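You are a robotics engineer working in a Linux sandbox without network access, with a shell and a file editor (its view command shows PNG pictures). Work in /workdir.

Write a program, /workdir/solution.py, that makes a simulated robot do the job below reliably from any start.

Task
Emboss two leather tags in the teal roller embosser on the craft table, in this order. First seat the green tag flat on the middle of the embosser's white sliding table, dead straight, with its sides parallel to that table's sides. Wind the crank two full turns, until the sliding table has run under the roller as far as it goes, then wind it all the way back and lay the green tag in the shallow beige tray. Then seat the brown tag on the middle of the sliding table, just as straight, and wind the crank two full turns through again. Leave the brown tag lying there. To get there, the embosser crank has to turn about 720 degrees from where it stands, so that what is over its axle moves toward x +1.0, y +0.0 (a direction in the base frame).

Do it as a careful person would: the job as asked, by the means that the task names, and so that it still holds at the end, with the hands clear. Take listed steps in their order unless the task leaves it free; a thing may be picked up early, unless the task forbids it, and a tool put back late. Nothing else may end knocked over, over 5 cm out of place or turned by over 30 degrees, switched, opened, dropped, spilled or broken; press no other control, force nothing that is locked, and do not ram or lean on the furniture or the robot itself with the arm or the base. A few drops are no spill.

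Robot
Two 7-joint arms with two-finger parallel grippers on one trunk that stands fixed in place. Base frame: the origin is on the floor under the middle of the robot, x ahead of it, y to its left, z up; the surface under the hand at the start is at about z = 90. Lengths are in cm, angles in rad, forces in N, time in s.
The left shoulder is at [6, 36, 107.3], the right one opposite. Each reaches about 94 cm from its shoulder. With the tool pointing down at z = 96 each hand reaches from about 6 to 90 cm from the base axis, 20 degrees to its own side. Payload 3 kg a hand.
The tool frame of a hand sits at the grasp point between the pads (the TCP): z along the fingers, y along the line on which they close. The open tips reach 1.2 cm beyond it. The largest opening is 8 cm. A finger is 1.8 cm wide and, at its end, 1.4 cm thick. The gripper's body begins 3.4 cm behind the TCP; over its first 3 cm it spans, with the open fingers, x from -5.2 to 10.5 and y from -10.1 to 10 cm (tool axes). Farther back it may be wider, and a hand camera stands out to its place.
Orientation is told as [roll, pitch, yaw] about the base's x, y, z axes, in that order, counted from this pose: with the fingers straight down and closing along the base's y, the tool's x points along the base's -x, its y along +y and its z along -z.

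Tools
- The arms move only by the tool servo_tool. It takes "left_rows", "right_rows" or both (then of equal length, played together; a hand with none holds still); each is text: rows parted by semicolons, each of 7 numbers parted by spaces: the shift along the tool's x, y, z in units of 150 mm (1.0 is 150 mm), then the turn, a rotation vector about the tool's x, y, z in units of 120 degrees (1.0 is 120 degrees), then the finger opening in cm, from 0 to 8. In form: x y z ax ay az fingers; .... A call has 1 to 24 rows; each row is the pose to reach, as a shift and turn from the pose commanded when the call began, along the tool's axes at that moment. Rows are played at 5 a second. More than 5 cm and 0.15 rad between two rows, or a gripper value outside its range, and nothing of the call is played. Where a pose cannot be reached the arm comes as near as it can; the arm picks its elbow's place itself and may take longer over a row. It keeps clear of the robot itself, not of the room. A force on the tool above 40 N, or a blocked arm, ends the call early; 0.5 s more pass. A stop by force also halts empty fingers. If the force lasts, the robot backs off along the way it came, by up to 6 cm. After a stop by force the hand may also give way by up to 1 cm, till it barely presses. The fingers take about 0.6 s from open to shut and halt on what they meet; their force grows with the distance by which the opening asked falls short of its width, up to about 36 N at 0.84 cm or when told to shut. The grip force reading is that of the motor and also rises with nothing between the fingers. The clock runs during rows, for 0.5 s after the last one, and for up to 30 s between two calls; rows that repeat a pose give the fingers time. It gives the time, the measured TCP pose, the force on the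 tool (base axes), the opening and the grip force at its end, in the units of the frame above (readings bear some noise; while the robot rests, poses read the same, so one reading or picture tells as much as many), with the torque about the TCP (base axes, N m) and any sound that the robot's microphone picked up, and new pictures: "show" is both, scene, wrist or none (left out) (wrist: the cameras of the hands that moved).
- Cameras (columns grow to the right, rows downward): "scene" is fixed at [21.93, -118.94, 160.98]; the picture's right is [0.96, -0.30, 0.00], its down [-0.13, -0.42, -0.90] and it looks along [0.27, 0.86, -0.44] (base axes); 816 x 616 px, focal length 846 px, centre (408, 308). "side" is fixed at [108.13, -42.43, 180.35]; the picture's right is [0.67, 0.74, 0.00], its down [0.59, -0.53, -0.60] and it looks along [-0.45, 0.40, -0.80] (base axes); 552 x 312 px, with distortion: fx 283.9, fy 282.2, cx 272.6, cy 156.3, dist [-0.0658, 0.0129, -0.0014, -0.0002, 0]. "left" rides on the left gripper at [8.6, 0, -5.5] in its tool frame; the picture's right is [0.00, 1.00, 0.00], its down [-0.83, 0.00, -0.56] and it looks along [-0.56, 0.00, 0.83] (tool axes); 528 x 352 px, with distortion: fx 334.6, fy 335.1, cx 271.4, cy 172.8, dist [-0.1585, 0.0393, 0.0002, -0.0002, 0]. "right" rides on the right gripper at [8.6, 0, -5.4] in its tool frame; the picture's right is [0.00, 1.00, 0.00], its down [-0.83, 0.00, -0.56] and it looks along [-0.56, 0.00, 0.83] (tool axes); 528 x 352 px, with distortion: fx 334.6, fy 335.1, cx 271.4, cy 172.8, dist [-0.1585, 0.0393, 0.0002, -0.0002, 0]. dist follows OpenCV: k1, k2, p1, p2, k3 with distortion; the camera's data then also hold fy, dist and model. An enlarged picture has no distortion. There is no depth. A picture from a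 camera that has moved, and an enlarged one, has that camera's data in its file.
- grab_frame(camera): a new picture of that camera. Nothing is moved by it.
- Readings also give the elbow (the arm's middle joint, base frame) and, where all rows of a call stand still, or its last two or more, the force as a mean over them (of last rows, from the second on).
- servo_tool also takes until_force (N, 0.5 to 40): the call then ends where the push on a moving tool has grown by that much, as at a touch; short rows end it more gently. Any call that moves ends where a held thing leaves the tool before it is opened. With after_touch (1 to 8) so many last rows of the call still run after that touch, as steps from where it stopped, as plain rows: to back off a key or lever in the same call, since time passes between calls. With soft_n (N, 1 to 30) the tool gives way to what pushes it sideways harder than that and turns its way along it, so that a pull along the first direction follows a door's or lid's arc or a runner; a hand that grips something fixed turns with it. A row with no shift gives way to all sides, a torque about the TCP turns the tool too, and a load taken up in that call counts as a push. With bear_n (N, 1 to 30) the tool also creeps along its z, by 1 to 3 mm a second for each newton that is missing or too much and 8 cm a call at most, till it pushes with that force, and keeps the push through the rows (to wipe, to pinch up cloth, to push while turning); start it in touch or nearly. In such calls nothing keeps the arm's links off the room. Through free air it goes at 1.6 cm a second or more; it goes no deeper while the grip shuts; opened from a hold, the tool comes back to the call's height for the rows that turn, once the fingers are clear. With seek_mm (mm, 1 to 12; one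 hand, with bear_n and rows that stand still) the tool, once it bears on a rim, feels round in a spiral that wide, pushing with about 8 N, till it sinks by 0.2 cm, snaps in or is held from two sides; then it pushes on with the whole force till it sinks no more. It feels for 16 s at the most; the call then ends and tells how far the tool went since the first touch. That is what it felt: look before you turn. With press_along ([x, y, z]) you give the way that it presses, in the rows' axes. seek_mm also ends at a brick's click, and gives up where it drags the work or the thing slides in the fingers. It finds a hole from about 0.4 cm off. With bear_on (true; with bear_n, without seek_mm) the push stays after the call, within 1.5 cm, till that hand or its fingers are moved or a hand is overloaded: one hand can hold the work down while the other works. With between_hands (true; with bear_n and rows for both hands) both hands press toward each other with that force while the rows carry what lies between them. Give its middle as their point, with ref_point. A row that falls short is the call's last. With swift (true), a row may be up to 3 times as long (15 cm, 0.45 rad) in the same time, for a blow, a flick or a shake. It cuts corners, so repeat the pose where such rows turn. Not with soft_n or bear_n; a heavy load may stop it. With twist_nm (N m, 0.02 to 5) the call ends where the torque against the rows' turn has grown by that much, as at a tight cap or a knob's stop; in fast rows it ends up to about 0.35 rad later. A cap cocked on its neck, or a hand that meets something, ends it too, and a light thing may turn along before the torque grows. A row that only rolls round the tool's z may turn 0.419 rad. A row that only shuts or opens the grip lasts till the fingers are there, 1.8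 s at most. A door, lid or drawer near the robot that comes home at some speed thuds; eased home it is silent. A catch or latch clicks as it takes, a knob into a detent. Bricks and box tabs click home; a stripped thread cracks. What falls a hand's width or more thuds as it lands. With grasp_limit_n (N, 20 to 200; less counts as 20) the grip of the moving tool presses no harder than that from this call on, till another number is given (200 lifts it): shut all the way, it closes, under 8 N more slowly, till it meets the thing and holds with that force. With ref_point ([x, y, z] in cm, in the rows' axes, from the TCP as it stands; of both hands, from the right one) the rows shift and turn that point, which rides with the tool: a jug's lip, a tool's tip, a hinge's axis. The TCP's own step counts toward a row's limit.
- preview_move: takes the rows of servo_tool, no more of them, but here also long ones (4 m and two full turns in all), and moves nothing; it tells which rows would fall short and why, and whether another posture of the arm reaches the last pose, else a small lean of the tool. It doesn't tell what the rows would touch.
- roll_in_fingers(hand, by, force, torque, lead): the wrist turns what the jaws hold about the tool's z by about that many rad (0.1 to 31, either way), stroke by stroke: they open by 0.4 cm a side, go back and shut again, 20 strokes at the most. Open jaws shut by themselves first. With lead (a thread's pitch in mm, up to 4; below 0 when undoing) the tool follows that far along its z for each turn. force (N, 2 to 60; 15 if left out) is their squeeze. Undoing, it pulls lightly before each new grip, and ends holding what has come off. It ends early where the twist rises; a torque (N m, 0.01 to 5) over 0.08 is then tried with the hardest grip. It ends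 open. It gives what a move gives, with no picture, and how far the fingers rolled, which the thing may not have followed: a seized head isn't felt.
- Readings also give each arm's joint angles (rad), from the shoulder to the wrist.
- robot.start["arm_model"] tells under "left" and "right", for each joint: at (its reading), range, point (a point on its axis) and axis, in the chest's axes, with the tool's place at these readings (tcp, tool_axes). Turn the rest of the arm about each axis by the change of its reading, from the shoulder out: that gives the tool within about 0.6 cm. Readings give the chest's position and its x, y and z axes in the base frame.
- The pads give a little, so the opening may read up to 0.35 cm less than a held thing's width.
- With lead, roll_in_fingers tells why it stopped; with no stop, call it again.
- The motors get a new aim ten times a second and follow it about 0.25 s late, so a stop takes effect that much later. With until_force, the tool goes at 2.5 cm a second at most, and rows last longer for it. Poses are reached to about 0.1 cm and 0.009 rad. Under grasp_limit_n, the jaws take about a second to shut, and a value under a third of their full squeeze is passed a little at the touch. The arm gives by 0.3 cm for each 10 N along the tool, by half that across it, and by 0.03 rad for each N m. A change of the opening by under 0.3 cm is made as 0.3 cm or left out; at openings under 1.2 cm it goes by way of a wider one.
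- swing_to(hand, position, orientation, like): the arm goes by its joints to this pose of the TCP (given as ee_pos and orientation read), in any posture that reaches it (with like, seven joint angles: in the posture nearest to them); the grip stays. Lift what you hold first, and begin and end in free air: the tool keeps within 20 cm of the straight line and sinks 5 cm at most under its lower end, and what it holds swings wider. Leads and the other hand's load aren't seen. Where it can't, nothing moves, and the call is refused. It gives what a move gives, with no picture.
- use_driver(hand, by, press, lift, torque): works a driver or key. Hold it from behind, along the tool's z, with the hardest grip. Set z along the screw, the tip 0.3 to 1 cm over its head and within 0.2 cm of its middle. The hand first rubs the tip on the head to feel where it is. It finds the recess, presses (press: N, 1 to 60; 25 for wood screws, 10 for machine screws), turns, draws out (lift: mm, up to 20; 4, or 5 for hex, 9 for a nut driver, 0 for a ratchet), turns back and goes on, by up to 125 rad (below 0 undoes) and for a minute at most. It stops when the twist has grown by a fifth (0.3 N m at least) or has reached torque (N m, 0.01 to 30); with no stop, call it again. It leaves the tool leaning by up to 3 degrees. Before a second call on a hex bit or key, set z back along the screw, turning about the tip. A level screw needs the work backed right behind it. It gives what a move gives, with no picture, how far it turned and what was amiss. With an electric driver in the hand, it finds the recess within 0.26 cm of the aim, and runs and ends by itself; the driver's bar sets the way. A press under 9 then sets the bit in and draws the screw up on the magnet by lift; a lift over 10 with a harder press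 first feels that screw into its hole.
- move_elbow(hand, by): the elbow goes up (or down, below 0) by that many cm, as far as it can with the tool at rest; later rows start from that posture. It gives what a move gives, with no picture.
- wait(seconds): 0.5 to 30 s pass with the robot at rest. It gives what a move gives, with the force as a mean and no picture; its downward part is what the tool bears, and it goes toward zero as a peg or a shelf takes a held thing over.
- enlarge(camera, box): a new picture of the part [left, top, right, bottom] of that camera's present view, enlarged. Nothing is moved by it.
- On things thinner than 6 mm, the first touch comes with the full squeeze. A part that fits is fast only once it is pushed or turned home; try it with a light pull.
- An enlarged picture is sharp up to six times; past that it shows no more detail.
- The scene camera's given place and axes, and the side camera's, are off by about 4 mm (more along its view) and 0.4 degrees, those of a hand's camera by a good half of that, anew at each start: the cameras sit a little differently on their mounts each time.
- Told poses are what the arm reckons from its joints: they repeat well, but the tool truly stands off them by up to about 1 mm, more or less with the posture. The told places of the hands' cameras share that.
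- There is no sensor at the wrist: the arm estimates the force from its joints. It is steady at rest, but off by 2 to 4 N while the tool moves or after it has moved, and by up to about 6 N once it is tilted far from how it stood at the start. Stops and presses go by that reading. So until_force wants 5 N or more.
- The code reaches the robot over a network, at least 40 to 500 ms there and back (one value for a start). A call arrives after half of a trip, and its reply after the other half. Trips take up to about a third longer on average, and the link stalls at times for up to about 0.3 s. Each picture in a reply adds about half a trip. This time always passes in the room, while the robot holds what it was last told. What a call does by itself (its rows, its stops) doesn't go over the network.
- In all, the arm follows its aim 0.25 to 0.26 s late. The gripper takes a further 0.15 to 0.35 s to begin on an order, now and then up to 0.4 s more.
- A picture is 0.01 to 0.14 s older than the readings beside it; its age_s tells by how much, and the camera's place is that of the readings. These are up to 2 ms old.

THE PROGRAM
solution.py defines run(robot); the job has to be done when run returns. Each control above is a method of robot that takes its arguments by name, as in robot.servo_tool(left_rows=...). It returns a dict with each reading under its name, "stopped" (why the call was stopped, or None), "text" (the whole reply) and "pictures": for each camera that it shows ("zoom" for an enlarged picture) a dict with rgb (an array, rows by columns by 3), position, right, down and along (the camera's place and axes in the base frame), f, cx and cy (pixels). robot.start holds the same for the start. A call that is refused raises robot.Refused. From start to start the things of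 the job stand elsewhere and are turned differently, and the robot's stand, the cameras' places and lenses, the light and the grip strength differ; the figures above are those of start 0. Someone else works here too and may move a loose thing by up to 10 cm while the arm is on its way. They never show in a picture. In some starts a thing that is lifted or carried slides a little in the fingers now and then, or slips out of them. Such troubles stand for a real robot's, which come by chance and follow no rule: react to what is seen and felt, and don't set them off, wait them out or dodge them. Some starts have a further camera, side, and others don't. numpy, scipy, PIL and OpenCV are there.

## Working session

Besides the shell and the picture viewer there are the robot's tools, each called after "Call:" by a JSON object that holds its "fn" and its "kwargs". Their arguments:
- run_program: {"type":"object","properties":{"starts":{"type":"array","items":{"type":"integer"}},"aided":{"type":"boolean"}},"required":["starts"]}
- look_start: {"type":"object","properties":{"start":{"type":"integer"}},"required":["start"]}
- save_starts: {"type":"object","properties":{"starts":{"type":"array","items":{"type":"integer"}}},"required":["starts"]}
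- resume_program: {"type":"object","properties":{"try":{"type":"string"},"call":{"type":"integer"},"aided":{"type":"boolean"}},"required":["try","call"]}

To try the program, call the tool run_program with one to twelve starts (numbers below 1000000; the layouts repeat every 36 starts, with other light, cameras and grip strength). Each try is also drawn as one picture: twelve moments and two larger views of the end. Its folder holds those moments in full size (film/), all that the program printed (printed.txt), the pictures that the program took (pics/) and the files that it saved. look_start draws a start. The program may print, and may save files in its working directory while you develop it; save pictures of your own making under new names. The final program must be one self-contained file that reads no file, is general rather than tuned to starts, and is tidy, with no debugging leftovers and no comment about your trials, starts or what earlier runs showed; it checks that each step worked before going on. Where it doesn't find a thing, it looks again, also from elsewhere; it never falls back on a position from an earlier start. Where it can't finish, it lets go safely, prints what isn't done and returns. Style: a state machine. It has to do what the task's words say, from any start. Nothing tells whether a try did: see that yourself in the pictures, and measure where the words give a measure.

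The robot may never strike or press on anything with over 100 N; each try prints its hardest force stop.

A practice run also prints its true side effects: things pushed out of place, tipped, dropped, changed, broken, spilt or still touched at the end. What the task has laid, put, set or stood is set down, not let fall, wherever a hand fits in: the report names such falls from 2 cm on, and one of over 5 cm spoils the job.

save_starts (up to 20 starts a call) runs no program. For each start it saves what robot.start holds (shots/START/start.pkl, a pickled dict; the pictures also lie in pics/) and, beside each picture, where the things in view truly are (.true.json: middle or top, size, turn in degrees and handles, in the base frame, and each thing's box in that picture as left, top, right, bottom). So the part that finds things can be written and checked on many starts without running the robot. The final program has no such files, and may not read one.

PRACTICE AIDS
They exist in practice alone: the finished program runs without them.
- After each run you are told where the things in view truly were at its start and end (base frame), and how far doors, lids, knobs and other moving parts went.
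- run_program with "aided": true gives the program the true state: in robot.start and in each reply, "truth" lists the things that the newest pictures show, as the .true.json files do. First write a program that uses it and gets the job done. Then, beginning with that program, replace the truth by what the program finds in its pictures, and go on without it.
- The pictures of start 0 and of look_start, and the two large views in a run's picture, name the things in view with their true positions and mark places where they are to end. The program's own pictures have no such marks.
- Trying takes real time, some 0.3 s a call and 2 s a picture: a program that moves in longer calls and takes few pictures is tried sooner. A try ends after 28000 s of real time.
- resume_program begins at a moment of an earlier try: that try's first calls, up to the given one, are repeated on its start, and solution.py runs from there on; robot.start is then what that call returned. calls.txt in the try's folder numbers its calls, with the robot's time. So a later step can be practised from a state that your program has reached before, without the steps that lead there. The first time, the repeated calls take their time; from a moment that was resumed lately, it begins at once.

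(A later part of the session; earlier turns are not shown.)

```bash
cd /workdir && cat src/30_find.py src/35_find2.py src/37_fit.py
```

```text
# ---------------------------------------------------------------- the things as blocks

def embosser_blocks(frame, travel=0.0):
    return [Box(frame, (-19.7, 17), (-8.5, 8.5), (0, BED)),
            Box(frame, (PLATE_REAR + travel, PLATE_FRONT + travel), (-PLATE_SIDE, PLATE_SIDE), (BED, PLATE)),
            *embosser_bridge(frame)]


def embosser_bridge(frame):
    return [Box(frame, (-4, 4), (8, 11), (0, 15.2)), Box(frame, (-4, 4), (-11, -8), (0, 15.2)),
            Box(frame, (-2.7, 2.7), (-9.5, 9.5), (PLATE + 0.4, 16.6))]


def handle_place(angle):
    return np.stack([CRANK_ARM * np.sin(angle), np.zeros_like(angle), AXLE + CRANK_ARM * np.cos(angle)], -1)


def crank_blocks(frame, angle):
    """The crank's arm and its handle."""
    crank = Frame(frame.world([0, 0, AXLE]), frame.yaw, pitch=angle)
    thick = (-HANDLE_RADIUS, HANDLE_RADIUS)
    return [Box(crank, (-1.5, 1.5), (HANDLE_ROOT - 0.25, -11), (-1.5, CRANK_ARM + 1.3)),
            Box(crank, thick, (HANDLE_END, HANDLE_ROOT), CRANK_ARM + np.array(thick))]


def press_blocks(frame):
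    return [Box(frame, (-20, 14), (-11, 11), (0, 3)), Box(frame, (7, 13.5), (-3.5, 3.5), (0, 29.3)),
            Box(frame, (-9, 13.5), (-3.5, 3.5), (21.5, 29.3)), Box(frame, (-9.7, -2.3), (-3.7, 3.7), (0, 34)),
            Box(frame, (-10.5, 5), (-14.5, -2.5), (23, 49))]


def tray_block(frame):
    return Box(frame, (-TRAY[0] / 2, TRAY[0] / 2), (-TRAY[1] / 2, TRAY[1] / 2), (0, TRAY[2]))


def tray_walls(frame):
    x, y = TRAY[:2] / 2
    return [wall for side in (1, -1) for wall in (
        Box(frame, sorted(side * np.array([x - TRAY_SHEET, x])), (-y, y), (0, TRAY[2])),
        Box(frame, (-x, x), sorted(side * np.array([y - TRAY_SHEET, y])), (0, TRAY[2])))]


def tag_block(frame):
    return Box(frame, (-TAG[0] / 2, TAG[0] / 2), (-TAG[1] / 2, TAG[1] / 2), (0, TAG[2]))


def finger_blocks(frame, gap):
    return [Box(frame, (-1.2, 1.2), sorted([side * (gap / 2 - 0.1), side * (gap / 2 + wide)]), heights)
            for side in (1, -1) for wide, heights in ((1.6, (-1.1, 0.6)), (3.0, (0.4, 5.0)))]


# ---------------------------------------------------------------- finding things

def is_teal(view):
    return ramp(view.warm, -0.06, -0.16) * ramp(view.green, 45, 70) * ramp(view.cool, -0.3, -0.2)


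def is_white(view):
    return ramp(np.abs(view.warm), 0.15, 0.09) * ramp(view.cool, -0.12, -0.06) * ramp(view.light, 90, 130)


def is_red(view):
    return ramp(view.warm, 0.5, 0.62) * ramp(view.cool, -0.4, -0.25)


def is_beige(view):
    return (ramp(view.warm, -0.08, -0.02) * ramp(view.warm, 0.32, 0.24)
            * ramp(view.cool, -0.02, -0.07) * ramp(view.cool, -0.6, -0.45) * ramp(view.light, 40, 70))


def is_green(view):
    return ramp(view.warm, -0.05, -0.13) * ramp(view.cool, 0.15, 0.06) * ramp(view.light, 165, 140)


def is_brown(view):
    return ramp(view.warm, 0.2, 0.28) * ramp(view.warm, 0.68, 0.58) * ramp(view.warm + view.cool, -0.15, -0.05)


TAG_COLOURS = {"green": is_green, "brown": is_brown}

# A thing's looks from above, in layers: colour, height, weight and patches (u from, to, v from, to).
EMBOSSER_LOOKS = [(is_teal, BED, 1.0, [(5, 16.5, -8, 8), (-19.5, -17.7, -8, 8)]),
                  (is_teal, 10.0, 0.7, [(-3.5, 3.5, 8.3, 10.7), (-3.5, 3.5, -10.7, -8.3)]),
                  (is_teal, 0.0, -0.5, [(-19, -6, 11, 14), (-19, -6, -14, -11), (-25, -22, -8, 8), (19, 22, -8, 8)]),
                  (is_white, PLATE, 1.0, [(-17, -4, -7.2, 7.2)]),
                  (is_white, 16.0, 0.3, [(-2.3, 2.3, -9, 9)])]
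PRESS_LOOKS = [(is_red, 3.0, 1.0, [(-19.5, 13.5, 5.5, 10.5), (-19.5, 13.5, -10.5, -5.5), (-19.5, -12, -6, 6)]),
               (is_red, 12.0, 0.4, [(7.5, 13, -3, 3)]),
               (is_red, 26.0, 0.6, [(-8.5, 13, -3, 3)]),
               (is_red, 0.0, -1.0, [(-20, 14, 13, 16), (-20, 14, -16, -13), (-25, -22, -11, 11), (16, 19, -11, 11)])]


def plan_grid(centre, radius, step, height):
    ticks = np.arange(-round(radius / step), round(radius / step) + 1) * step
    x, y = np.meshgrid(centre[0] + ticks, centre[1] + ticks)
    return np.dstack([x, y, np.full_like(x, TABLE + height)])


def patch_kernel(patches, yaw, step):
    local = Frame((0, 0, 0), yaw).local(plan_grid((0, 0), np.abs(patches).max() * 1.3 + step, step, 0))
    u, v = local[..., 0], local[..., 1]
    kernel = sum(ramp(np.minimum(np.minimum(u - a, b - u), np.minimum(v - c, d - v)), -step / 2, step / 2)
                 for a, b, c, d in patches)
    return (kernel / kernel.sum()).astype(np.float32)


def best_place(score_at, places, yaws):
    """The frame that scores highest, and its score; score_at(yaw) scores all places of a grid."""
    best = (-np.inf, None)
    for yaw in yaws:
        scores = score_at(yaw)
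        index = np.unravel_index(np.argmax(scores), scores.shape)
        if scores[index] > best[0]:
            best = (float(scores[index]), Frame([*places[index][:2], TABLE], yaw))
    return best[1], best[0]


def match_looks(views, looks, centre, radius, step, yaws, boxes=()):
    """Where a thing's coloured layers agree best with all the views, and how well (1: one view in full)."""
    maps = []
    for colour, height, weight, patches in looks:
        places = plan_grid(centre, radius, step, height)
        votes = sum((sample(colour(view), view.project(places)[0]) - 0.3) * view.visible(places, boxes)
                    for view in views)
        maps.append((weight * votes.astype(np.float32), patches))
    full = sum(0.7 * weight if weight > 0 else -0.3 * weight for _, _, weight, _ in looks)
    return best_place(lambda yaw: sum(cv2.filter2D(votes, -1, patch_kernel(patches, yaw, step),
                                                   borderType=cv2.BORDER_CONSTANT)
                                      for votes, patches in maps) / full, places, yaws)


def find_machine(views, looks, least):
    frame, score = match_looks(views, looks, (55, 0), 115, 2.0, np.radians(np.arange(-180, 180, 7.5)))
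    frame, score = match_looks(views, looks, frame.origin, 34, 0.7, frame.yaw + np.radians(np.arange(-9, 10, 1.5)))
    return frame if score >= least else None


def pad_outline():
    """The black pads of the open fingers, as the hand's camera sees them."""
    tip, back, half, outer = -0.87, 0.52, 0.97, OPEN / 2 + 0.887
    return outline([segment for s in (1, -1) for segment in (
        ((-half, s * (outer - 0.55), tip), (-half, s * (outer - 0.1), tip), (0, 0, -1)),
        ((-half, s * outer, back - 0.15), (-half, s * outer, tip + 0.15), (0, s, 0)),
        ((0.1 - half, s * outer, back), (half - 0.1, s * outer, back), (0, s, 0)),
        ((half, s * (outer - 0.55), back), (half, s * (outer - 0.1), back), (1, 0, 0)))], 0.08)


def camera_offset(view, pose):
    """How far a hand's camera sits off its told place (hand frame), from where it sees the open pads."""
    edges, frame = pad_outline(), hand_frame(pose)
    normals = 2.5 * edge_normals(view, frame, edges)[1][::2]
    shifts = grid(*[span(-0.9, 0.9, 0.12)] * 3)
    pixels = view.project(frame.world(edges.points[::2] - shifts[:, None]))[0]
    light = np.log(view.light + 10)
    contrast = np.clip(sample(light, pixels + normals) - sample(light, pixels - normals), -0.4, 0.4)
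    rough = shifts[contrast.mean(1).argmax()]
    fit = fit_edges(view, view.light, edges, lambda change: hand_frame([*frame.world(-rough - change), *pose[3:]]),
                    3, (3, 2, 2))
    return rough + fit.change if fit.support > 0.6 else None


def match_tray(views, boxes, centre, radius, step, yaws):
    """Where the tray's rim agrees best with the edges between beige and beige, and how well."""
    places = plan_grid(centre, radius, step, TRAY[2])
    slopes, cover, floor = [], 0, 0
    for view in views:
        pixels, shown = view.project(places)[0], view.visible(places, boxes)
        beige = sample(is_beige(view), pixels)
        light = cv2.GaussianBlur(np.log(sample(view.light, pixels) + 10), (0, 0), 0.7)
        use = cv2.erode((shown & (beige > 0.4)).astype(np.float32), np.ones((5, 5)))
        slopes.append(np.dstack(np.gradient(light, step)[::-1]) * use[..., None])
        cover = cover + shown
        floor = floor + shown * (1 - beige + ramp(np.linalg.norm(slopes[-1], axis=2), 0.05, 0.2))
    share = 1 / np.sqrt(np.maximum(cover, 1))
    x, y = TRAY[:2] / 2 - TRAY_SHEET / 2

    def mean_over(values, patch, yaw):
        return cv2.filter2D((values * share).astype(np.float32), -1, patch_kernel([patch], yaw, step),
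                            borderType=cv2.BORDER_CONSTANT)

    def score_at(yaw):
        parts = [(np.abs(slope @ heading(yaw)[:2]), np.abs(slope @ heading(yaw + np.pi / 2)[:2])) for slope in slopes]
        ends = sum(ramp(one - two, 0.02, 0.2) for one, two in parts)
        sides = sum(ramp(two - one, 0.02, 0.2) for one, two in parts)
        rims = np.array([mean_over(ends, (s * x - 0.25, s * x + 0.25, 1 - y, y - 1), yaw) for s in (1, -1)]
                        + [mean_over(sides, (1 - x, x - 1, s * y - 0.25, s * y + 0.25), yaw) for s in (1, -1)])
        return np.mean(np.sqrt(np.maximum(rims, 0)), 0) ** 2 - 0.5 * mean_over(floor, (4 - x, x - 4, 4 - y, y - 4), yaw)

    return best_place(score_at, places, yaws)


def find_tray(views, boxes, centre, radius):
    frame, _ = match_tray(views, boxes, centre, radius, 0.4, np.radians(np.arange(0, 180, 3)))
    frame, score = match_tray(views, boxes, frame.origin, 19, 0.2, frame.yaw + np.radians(np.arange(-4, 4.1, 1)))
    return frame, score


def silhouette(box, eye, bright, step):
    """The long edges that bound a block as seen from the eye; bright is 1 where its surroundings are brighter."""
    eye, limits, segments = box.frame.local(eye), np.array([box.low, box.high]), []
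    for along, across in ((0, 1), (1, 0)):
        for side, level in itertools.product((0, 1), repeat=2):
            outward = np.zeros(3)
            outward[[across, 2]] = 2 * side - 1, 2 * level - 1
            ends = np.zeros((2, 3))
            ends[:, along] = limits[:, along] + [0.5, -0.5]
            ends[:, across], ends[:, 2] = limits[side, across], limits[level, 2]
            facing = (eye - ends[0]) * outward > 0
            if facing[across] != facing[2]:
                segments.append((*ends, bright * outward))
    return outline(segments, step)


def fit_plate(view, rough, boxes=()):
    """The embosser's frame from the edges of its white table, which has to stand at its rear stop."""
    plate = Box(rough, (PLATE_REAR, -4), (-PLATE_SIDE, PLATE_SIDE), (BED, PLATE))
    edges = silhouette(plate, view.eye, -1, 0.2)
    edges = Outline(*(column[edges.points[:, 0] < -4.2] for column in edges))
    if rough.local(view.eye)[0] > PLATE_REAR:
        edges.points[edges.points[:, 0] < PLATE_REAR + 0.1, 2] += 0.3
    fit = fit_edges(view, 300 * np.minimum(view.warm, 0.05), edges, lambda change: rough.moved(*change), 3,
                    (14, 8, 4, 3, 3), [*embosser_bridge(rough), *boxes])
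    return rough.moved(*fit.change), fit


def fit_tag(view, rough, unknowns, reaches, boxes=()):
    """A tag's frame from its outline: lying flat (3 unknowns) or in any attitude (6)."""
    frame = rough
    for stage in (reaches, (2, 2)):
        start = frame
        fit = fit_edges(view, view.light, silhouette(tag_block(start), view.eye, 1, 0.15),
                        lambda change: start.moved(*change), unknowns, stage, boxes)
        frame = start.moved(*fit.change)
    return frame, fit


def match_tag(views, colour, level, boxes, centre, radius, step):
    x, y = TAG[:2] / 2
    looks = [(TAG_COLOURS[colour], level + TAG[2], 1.0, [(0.2 - x, x - 0.2, 0.2 - y, y - 0.2)]),
             (TAG_COLOURS[colour], level + TAG[2], -1.0,
              [patch for s in (1, -1) for patch in ((*sorted([s * (x + 0.4), s * (x + 1.6)]), -y - 1, y + 1),
                                                    (-x, x, *sorted([s * (y + 0.4), s * (y + 1.6)])))])]
    frame, score = match_looks(views, looks, centre, radius, step, np.radians(np.arange(0, 180, 5)), boxes)
    return frame.moved(dz=level), score


def plate_travel(view, embosser):
    """How far the white table has run, from where it covers the teal bed."""
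    places = grid(span(-19, 16.5, 0.25), (-6.5, -5.5, -4.5), [PLATE])
    points = embosser.world(places)
    shown = view.visible(points, embosser_bridge(embosser))
    bare = sample(is_teal(view), view.project(points)[0][None])[0]
    travels = span(0, TRAVEL, 0.1)[:, None]
    covered = (places[:, 0] > PLATE_REAR + travels) & (places[:, 0] < PLATE_FRONT + travels)
    errors = np.sum(np.abs(1 - covered - bare) * shown, 1)
    return float(travels[errors < errors.min() + 1].mean())
```

```bash
cd /workdir && cat src/40_arm.py src/50_hand.py src/60_plan.py
```

```text
# ---------------------------------------------------------------- the arm's reach and its room

SIDES = {"left": 1, "right": -1}
SHOULDER = np.array([6.0, 36.0, 107.3])
UPPER_ARM, FOREARM, FOREARM_SLANT = 32.66, 39.28, 0.212
NECK, WRIST_OFFSET = 20.7, 8.8
LONGEST, SHORTEST = 70.3, 27.0
TWIST = (-3.5, 1.98)


def dot(a, b):
    return np.sum(a * b, -1, keepdims=True)


def shoulder_of(side):
    return SHOULDER * [1, side, 1]


def azimuth(side, places):
    offset = np.asarray(places)[..., :2] - shoulder_of(side)[:2]
    return np.arctan2(offset[..., 1], offset[..., 0])


def within_twist(side, poses):
    """The same poses with the yaw that the last joint can reach without passing its stop."""
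    poses = np.array(poses, float)
    middle = azimuth(side, poses) + side * np.mean(TWIST)
    poses[..., 5] = middle + wrap(poses[..., 5] - middle)
    return poses


def arm_shape(side, poses):
    """Wrist, forearm direction and elbow of the arm with its elbow up, and the reach to spare in cm."""
    axes, shoulder = hand_axes(poses), shoulder_of(side)
    up = axes[..., 2]
    neck = poses[..., :3] + NECK * up
    forearm = unit((neck - shoulder) * [1, 1, 0])
    for _ in range(3):
        out = unit(forearm - dot(forearm, up) * up)
        wrist = neck - WRIST_OFFSET * out
        length = np.linalg.norm(wrist - shoulder, axis=-1, keepdims=True)
        chord = (wrist - shoulder) / length
        over = unit(UP - chord[..., 2:] * chord)
        bend = np.arccos(np.clip((FOREARM ** 2 + length ** 2 - UPPER_ARM ** 2) / (2 * FOREARM * length), -1, 1))
        forearm = np.cos(bend + FOREARM_SLANT) * chord - np.sin(bend + FOREARM_SLANT) * over
    elbow = wrist - FOREARM * (np.cos(bend) * chord - np.sin(bend) * over)
    twist = np.arctan2(dot(np.cross(out, axes[..., 0]), up), dot(out, axes[..., 0]))[..., 0]
    nominal = poses[..., 5] - azimuth(side, poses)
    twist = side * (nominal + wrap(twist - nominal))
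    flex = np.arccos(np.clip(-dot(forearm, up)[..., 0], -1, 1))
    spare = np.min([LONGEST - length[..., 0], length[..., 0] - SHORTEST, 20 * (flex - 0.3),
                    20 * (twist - TWIST[0]), 20 * (TWIST[1] - twist)], 0)
    return wrist, forearm, elbow, spare


def spare_reach(side, poses):
    return arm_shape(side, np.asarray(poses, float))[3]


def packed(radius, *ranges):
    """Balls (x, y, z, radius) that fill a block."""
    return grid(*(span(low + radius, high - radius, 1.4 * radius) if high - low > 2 * radius else [(low + high) / 2]
                  for low, high in ranges), [radius])


HAND_BODY = np.vstack([packed(1.2, (-10.5, 5.2), (-10.1, 10.1), (3.4, 5.8)),
                       packed(2.6, (-10.5, 5.2), (-10.1, 10.1), (5.4, 10.6)),
                       [[0, -6, 13.2, 3.0], [0, 6, 13.2, 3.0], [0, 0, 12.5, 4.6], [0, 0, 16.5, 4.6], [0, 0, NECK, 5.0]]])


def hand_balls(gap):
    fingers = [[0, side * (gap / 2 + out), z, radius] for side in (1, -1)
               for out, z, radius in ((0.7, -0.35, 0.85), (0.9, 0.7, 0.95), (1.7, 2.0, 1.15))]
    return np.vstack([fingers, HAND_BODY])


def arm_balls(side, poses, balls):
    """Centres of the hand's balls and the arm's at each pose, and their radii."""
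    wrist, forearm, elbow, _ = arm_shape(side, poses)
    inward = side * unit(np.cross(wrist - shoulder_of(side), UP))
    links = [(wrist, 5.2), (wrist + 4 * inward, 5.2), (wrist + 8 * inward, 4.8), (elbow, 8.0)]
    links += [(wrist - back * forearm + aside * inward, 5.6) for back, aside in ((8, 7), (16, 4), (24, 0), (32, 0))]
    centres = np.einsum("nij,bj->nbi", hand_axes(poses), balls[:, :3]) + poses[:, None, :3]
    return (np.concatenate([centres, np.stack([centre for centre, _ in links], 1)], 1),
            np.r_[balls[:, 3], [radius for _, radius in links]])


def room(side, poses, balls, boxes):
    """The least distance of the hand and arm from the blocks, at each pose."""
    centres, radii = arm_balls(side, np.atleast_2d(poses), balls)
    return np.min([(box.distance(centres) - radii).min(1) for box in boxes], 0)


def stretch(start, end):
    """The size of a move: its length, or its turn counted at 25 cm a radian."""
    move = np.asarray(end) - start
    return np.maximum(np.linalg.norm(move[..., :3], axis=-1), 25 * np.linalg.norm(move[..., 3:], axis=-1))


def line(start, end, step):
    """The poses after start up to end, at most step apart."""
    return start + span(0, 1, step / max(stretch(start, end), 1e-6))[1:, None] * (end - start)


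def pulled_in(side, pose, height, by):
    via = pose - by * np.r_[heading(azimuth(side, pose)), 0, 0, 0]
    via[2] = max(pose[2], height)
    return via


def route(side, start, goal, balls, boxes, comfort):
    """Rows that take a hand to the goal clear of the blocks, slowly where there is little room; or None."""
    ways = [[start, goal]]
    for height in min(start[2], goal[2]) + np.array([0, 2.5, 5, 8, 12, 17, 23, 30, 40]):
        for first, second in ((0, 0), (0, 10), (10, 0), (10, 10), (22, 22)):
            ways.append([start, pulled_in(side, start, height, first), pulled_in(side, goal, height, second), goal])
    ends = np.array([start, goal])
    least_room = min(0.6, room(side, ends, balls, boxes).min() - 0.1)
    least_reach = min(0.0, spare_reach(side, ends).min()) - 0.3
    best = (np.inf, None, None)
    for way in sorted(ways, key=lambda way: stretch(way[:-1], way[1:]).sum()):
        length = stretch(way[:-1], way[1:]).sum()
        if length >= best[0]:
            break
        poses = np.vstack([start, *(line(a, b, 1.5) for a, b in zip(way, way[1:]) if stretch(a, b) > 1e-3), goal])
        if spare_reach(side, poses).min() < least_reach:
            continue
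        free = room(side, poses, balls, boxes)
        cost = length + 3 * np.sum(np.maximum(comfort - free, 0) ** 2)
        if free.min() >= least_room and cost < best[0]:
            best = (cost, poses, free)
    return None if best[1] is None else paced(*best[1:])


def paced(poses, free):
    """Rows along a path that start and stop gently, and slow down at its corners and near things."""
    steps = np.diff(poses, axis=0)
    along = np.r_[0, np.cumsum(np.maximum(stretch(0, steps), 1e-6))]
    pace = np.clip(0.6 * free, 0.6, 3.0)
    pace[1:-1][dot(unit(steps[:-1]), unit(steps[1:]))[:, 0] < 0.8] = 0.6
    pace[[0, -1]] = 0.6
    marks = [0.0]
    while marks[-1] < along[-1]:
        marks.append(min(marks[-1] + np.sqrt(pace ** 2 + 1.2 * np.abs(along - marks[-1])).min(), along[-1]))
    return np.stack([np.interp(marks[1:], along, column) for column in poses.T], 1)


# ---------------------------------------------------------------- a hand

class Stuck(Exception):
    """A step could not be carried out as planned."""


class Hand:
    """One arm: moves through poses and takes pictures."""

    def __init__(self, robot, name):
        self.robot, self.name, self.side = robot, name, SIDES[name]
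        self.reading = robot.start
        self.asked_gap = OPEN
        self.camera_offset = np.zeros(3)
        self.load = np.zeros((0, 4))

    @property
    def pose(self):
        return within_twist(self.side, [*self.reading[f"{self.name}_ee_pos"], *self.reading[f"{self.name}_orientation"]])

    @property
    def gap(self):
        return self.reading[f"{self.name}_finger_gap"]

    @property
    def force(self):
        return np.array(self.reading[f"{self.name}_force"])

    @property
    def balls(self):
        return np.vstack([hand_balls(self.gap), self.load])

    def follow(self, poses, gap=None, **limits):
        """Plays the poses as rows.  False if the move was stopped."""
        self.asked_gap = self.asked_gap if gap is None else gap
        for part in np.array_split(poses, -(-len(poses) // 24)):
            here = self.pose
            axes = hand_axes(here) @ TOOL_DOWN
            shifts = (part[:, :3] - here[:3]) @ axes / 15
            turns = Rotation.from_matrix(axes.T @ hand_axes(part) @ TOOL_DOWN).as_rotvec() / np.radians(120)
            rows = "; ".join(" ".join(f"{value:.5f}" for value in (*shift, *turn, self.asked_gap))
                             for shift, turn in zip(shifts, turns))
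            self.reading = self.robot.servo_tool(**{f"{self.name}_rows": rows}, **limits)
            if self.reading["stopped"]:
                return False
            if stretch(self.pose, within_twist(self.side, part[-1])) > 1.5:
                raise Stuck(f"the {self.name} hand fell short of its pose")
        return True

    def move(self, pose, step, gap=None, **limits):
        """Goes straight to a pose near by.  False if the move was stopped."""
        return self.follow(line(self.pose, within_twist(self.side, pose), step), gap, **limits)

    def grip(self, gap, **limits):
        self.follow(np.tile(self.pose, (4, 1)), gap, **limits)

    def view(self, picture=None):
        if picture is None:
            picture = self.robot.grab_frame(camera=self.name)["pictures"][self.name]
        frame = hand_frame(self.pose)
        return View(picture, finger_blocks(frame, self.gap), frame.axes @ self.camera_offset)

    def calibrate(self, picture):
        offset = camera_offset(View(picture), self.pose)
        if offset is not None:
            self.camera_offset = offset


# ---------------------------------------------------------------- choosing poses

GRASP_GAP, DRAG_GAP, PINCH_GAP = 7.7, 1.6, 4.5
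HOVER = 2.5
CAGE_GAP, CAGE_OPEN, CAGE_DEPTH, CAGE_SIDE, CAGE_LIFT = 0.8, 5.0, 2.0, -19.4, 5.3
PINCH_HEIGHT = 2.8
LOOK_ANGLE = 0.47

# A hand's move from one pose of contact to another.
Plan = namedtuple("Plan", "cost side start end")


def pose_cost(side, poses, gap, boxes, lift=HOVER):
    """How awkward each pose is; infinite where it, or the pose over it, is out of reach or lacks room."""
    poses = within_twist(side, poses)
    spare = np.minimum(spare_reach(side, poses), spare_reach(side, raised(poses, lift)))
    cost, near = np.full(len(poses), np.inf), spare >= 0
    if near.any():
        free = room(side, poses[near], hand_balls(gap), boxes)
        cost[near] = np.where(free > 0.35, 2 * np.maximum(1.8 - free, 0) ** 2, np.inf)
    return cost + 0.3 * np.maximum(2 - spare, 0) + 0.3 * np.abs(poses[:, 5] - azimuth(side, poses))


def tip_poses(points, yaws, pitches):
    """Hand poses whose fingertips rest on the points."""
    poses = np.zeros((len(points), 6))
    poses[:, 4], poses[:, 5] = pitches, yaws
    poses[:, :3] = points + TIP * hand_axes(poses)[:, :, 2]
    poses[:, 2] += FINGER_HALF * np.abs(np.sin(poses[:, 4]))
    return poses


def hold_poses(tag, holds):
    """Hand poses that hold a tag across its width; a hold is (turn, offset along the tag, pitch)."""
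    turn, offset, pitch = holds.T
    return tip_poses(tag.world(np.outer(offset * np.cos(turn), [1, 0, 0])), tag.yaw + turn, pitch)


def higher_than(boxes, z):
    return [box for box in boxes if box.corners()[:, 2].max() > z + 0.1]


def plan_carry(tag, goals, boxes, sides):
    """The best way to take a tag to one of the goals, each a (cost, frame) pair; or None."""
    holds = grid((0, np.pi), (0, -1.2, 1.2, -2.3, 2.3, -3.2, 3.2), (0, -0.08, -0.16, -0.25, 0.12))
    plans = []
    for side in sides:
        picks = hold_poses(tag, holds)
        pick_cost = pose_cost(side, picks, GRASP_GAP, higher_than(boxes, tag.origin[2]))
        pick_cost += 0.15 * holds[:, 1] ** 2 + 12 * np.abs(holds[:, 2])
        for goal_cost, goal in goals:
            usable = np.argsort(pick_cost)[:min(np.isfinite(pick_cost).sum(), max(240 // len(goals), 4))]
            if len(usable):
                puts = hold_poses(goal, holds[usable] * [0, 1, 1])
                cost = pick_cost[usable] + pose_cost(side, puts, GRASP_GAP, higher_than(boxes, goal.origin[2]))
                best = np.argmin(cost)
                plans.append(Plan(cost[best] + goal_cost, side, picks[usable[best]], puts[best]))
    return cheapest(plans)


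def cheapest(plans):
    return min((plan for plan in plans if np.isfinite(plan.cost)), key=lambda plan: plan.cost, default=None)


def footprint(size, height):
    x, y = size[:2] / 2
    return np.vstack([grid(span(-x, x, 1), (-y, y), [height]), grid((-x, x), span(-y, y, 1), [height])])


def slides_freely(frame, move, points, boxes):
    """Whether a thing's footprint can make a move (dx, dy, dyaw) without closing in on a block."""
    path = np.array([frame.moved(*move * share).world(points) for share in span(0, 1, 0.125)])
    for box in boxes:
        free = box.distance(path).min(1)
        if free.min() < min(0.8, free[0] - 0.05):
            return False
    return True


def plan_drag(tag, goals, boxes, sides, on_table):
    """A drag with the fingertips to a spot from which the tag can be carried to a goal; or None."""
    blocks = higher_than(boxes, tag.origin[2])
    touches = grid((0, -2.5, 2.5), (0, -1.5, 1.5), np.radians(np.arange(0, 360, 30)), (0, -0.18, -0.35))
    starts = tip_poses(tag.world(np.c_[touches[:, :2], np.full(len(touches), TAG[2])]), *touches[:, 2:].T)
    manner = 0.5 * np.hypot(*touches[:, :2].T) - 2 * touches[:, 3]
    start_costs = {side: manner + pose_cost(side, starts, DRAG_GAP, blocks) for side in sides}
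    plans = []
    for length in (3, 5, 7, 10, 13, 17, 22):
        for shift in (length * heading(angle) for angle in np.radians(np.arange(0, 360, 30))):
            moved = tag.moved(*shift[:2])
            if not (on_table(moved.origin) and slides_freely(tag, shift, footprint(TAG, 0.2), blocks)):
                continue
            carry = plan_carry(moved, goals, boxes, sides)
            for side in sides if carry else ():
                usable = np.argsort(start_costs[side])[:12]
                ends = starts[usable] + np.r_[shift, 0, 0, 0]
                cost = start_costs[side][usable] + pose_cost(side, ends, DRAG_GAP, blocks)
                best = np.argmin(cost)
                plans.append(Plan(cost[best] + carry.cost + 0.25 * length, side, starts[usable[best]], ends[best]))
        best = cheapest(plans)
        if best and best.cost < 0.6 * length + 3:
            break
    return cheapest(plans)


def crank_poses(side, embosser, angles, lift=0.0):
    """Hand poses with the crank's handle in the hollow behind the pads, leaning only as far as the reach needs."""
    angles, lift = np.broadcast_arrays(np.atleast_1d(np.asarray(angles, float)), lift)
    leans = np.arange(0, 0.55, 0.005).repeat(2) * np.tile([1, -1], 110)
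    poses = np.zeros((len(angles), len(leans), 6))
    poses[..., 3], poses[..., 5] = leans, embosser.yaw + np.pi / 2
    ups = hand_axes(poses[0])[:, :, 2]
    handles = embosser.world(handle_place(angles) + [0, CAGE_SIDE, 0])
    poses[..., :3] = handles[:, None] + (lift - CAGE_DEPTH)[:, None, None] * ups
    poses = within_twist(side, poses)
    fits = (spare_reach(side, poses.reshape(-1, 6)) >= 0).reshape(poses.shape[:2])
    return poses[np.arange(len(angles)), fits.argmax(1)] if fits.any(1).all() else None


def plan_crank(embosser, boxes, sides):
    """Which hand winds the crank, and the balls that it and the handle sweep near the table; or None."""
    angles, options = np.radians(np.arange(0, 360, 6)), []
    for side in sides:
        poses = crank_poses(side, embosser, angles)
        if poses is None or crank_poses(side, embosser, angles, CAGE_LIFT) is None:
            continue
        if room(side, poses, hand_balls(CAGE_GAP), boxes).min() > 0.35:
            options.append((np.abs(poses[:, 3]).max() - 0.002 * spare_reach(side, poses).min(), side, poses))
    if not options:
        return None
    _, side, poses = min(options, key=lambda option: option[0])
    centres, radii = arm_balls(side, poses, hand_balls(CAGE_GAP))
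    handle = [embosser.world(handle_place(angles) + [0, v, 0]) for v in span(HANDLE_END + 0.8, HANDLE_ROOT + 0.8, 1)]
    sweep = np.vstack([np.c_[centres.reshape(-1, 3), np.tile(radii, len(poses))],
                       np.c_[np.vstack(handle), np.full(len(handle) * len(angles), HANDLE_RADIUS)]])
    return side, sweep[sweep[:, 2] - sweep[:, 3] < TABLE + TRAY[2] + 0.6]


def room_for_crank(tray, sweep):
    """How far the tray stays to the side of what the crank and its hand sweep."""
    return (tray_block(tray).distance(np.c_[sweep[:, :2], np.full(len(sweep), TABLE + 2)]) - sweep[:, 3]).min()


def pinch_poses(tray, pinches):
    """Hand poses that pinch the tray's wall; a pinch is (x, y, turn, pitch) in the tray's frame."""
    points = tray.world(np.c_[pinches[:, :2], np.full(len(pinches), PINCH_HEIGHT)])
    return np.c_[points, np.zeros(len(pinches)), pinches[:, 3], tray.yaw + pinches[:, 2]]


def plan_slide(tray, wanted, sweep, fixed, boxes, sides, on_table):
    """The side and poses of a hand that slides the tray as near to the wanted frame as can be,
    and out of the crank's sweep if one is given; or None."""
    x, y = TRAY[:2] / 2 - TRAY_SHEET / 2
    pinches = np.vstack([grid((0, -4, 4, -8, 8), (-y, y), (0, np.pi), (0, -0.12)),
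                         grid((-x, x), (0, -3, 3, -6, 6), (-np.pi / 2, np.pi / 2), (0, -0.12))])
    manner = 0.1 * np.abs(pinches[:, :2]).min(1) - 10 * pinches[:, 3]
    start_costs = {side: manner + pose_cost(side, pinch_poses(tray, pinches), PINCH_GAP, boxes, 3.5) for side in sides}
    base = np.r_[(wanted.origin - tray.origin)[:2], wrap(wanted.yaw - tray.yaw, np.pi)]
    extras = grid(span(-15, 15, 1), span(-15, 15, 1), np.radians(np.arange(-75, 76, 12.5)))
    for extra in extras[np.argsort(np.hypot(*extras[:, :2].T) + 9 * np.abs(extras[:, 2]))]:
        move = base + extra
        goal = tray.moved(*move)
        if sweep is not None and room_for_crank(goal, sweep) < 1.6:
            continue
        if not (on_table(goal.origin) and slides_freely(tray, move, footprint(TRAY, 0.2), fixed)):
            continue
        shares = span(0, 1, 0.4 / max(np.hypot(*move[:2]) + 14 * abs(move[2]), 0.4))
        options = []
        for side in sides:
            for index in np.argsort(start_costs[side])[:min(np.isfinite(start_costs[side]).sum(), 16)]:
                poses = np.vstack([pinch_poses(tray.moved(*move * share), pinches[[index]]) for share in shares])
                poses = within_twist(side, poses)
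                if np.abs(np.diff(poses[:, 5])).max() < 1:
                    cost = pose_cost(side, poses[::-4], PINCH_GAP, boxes, 3.5).max() + start_costs[side][index]
                    options.append((cost, side, poses))
        cost, side, poses = min(options, key=lambda option: option[0], default=(np.inf, None, None))
        if np.isfinite(cost):
            return side, poses, goal
    return None


def look_poses(target, looks):
    """Hand poses that show the target in the open part of the picture; a look is (distance, pitch, yaw)."""
    poses = np.c_[np.zeros((len(looks), 4)), looks[:, 1:]]
    lines = looks[:, :1] * [np.sin(LOOK_ANGLE), 0, -np.cos(LOOK_ANGLE)] + LENS
    poses[:, :3] = target - np.einsum("nij,nj->ni", hand_axes(poses), lines)
    return poses
```

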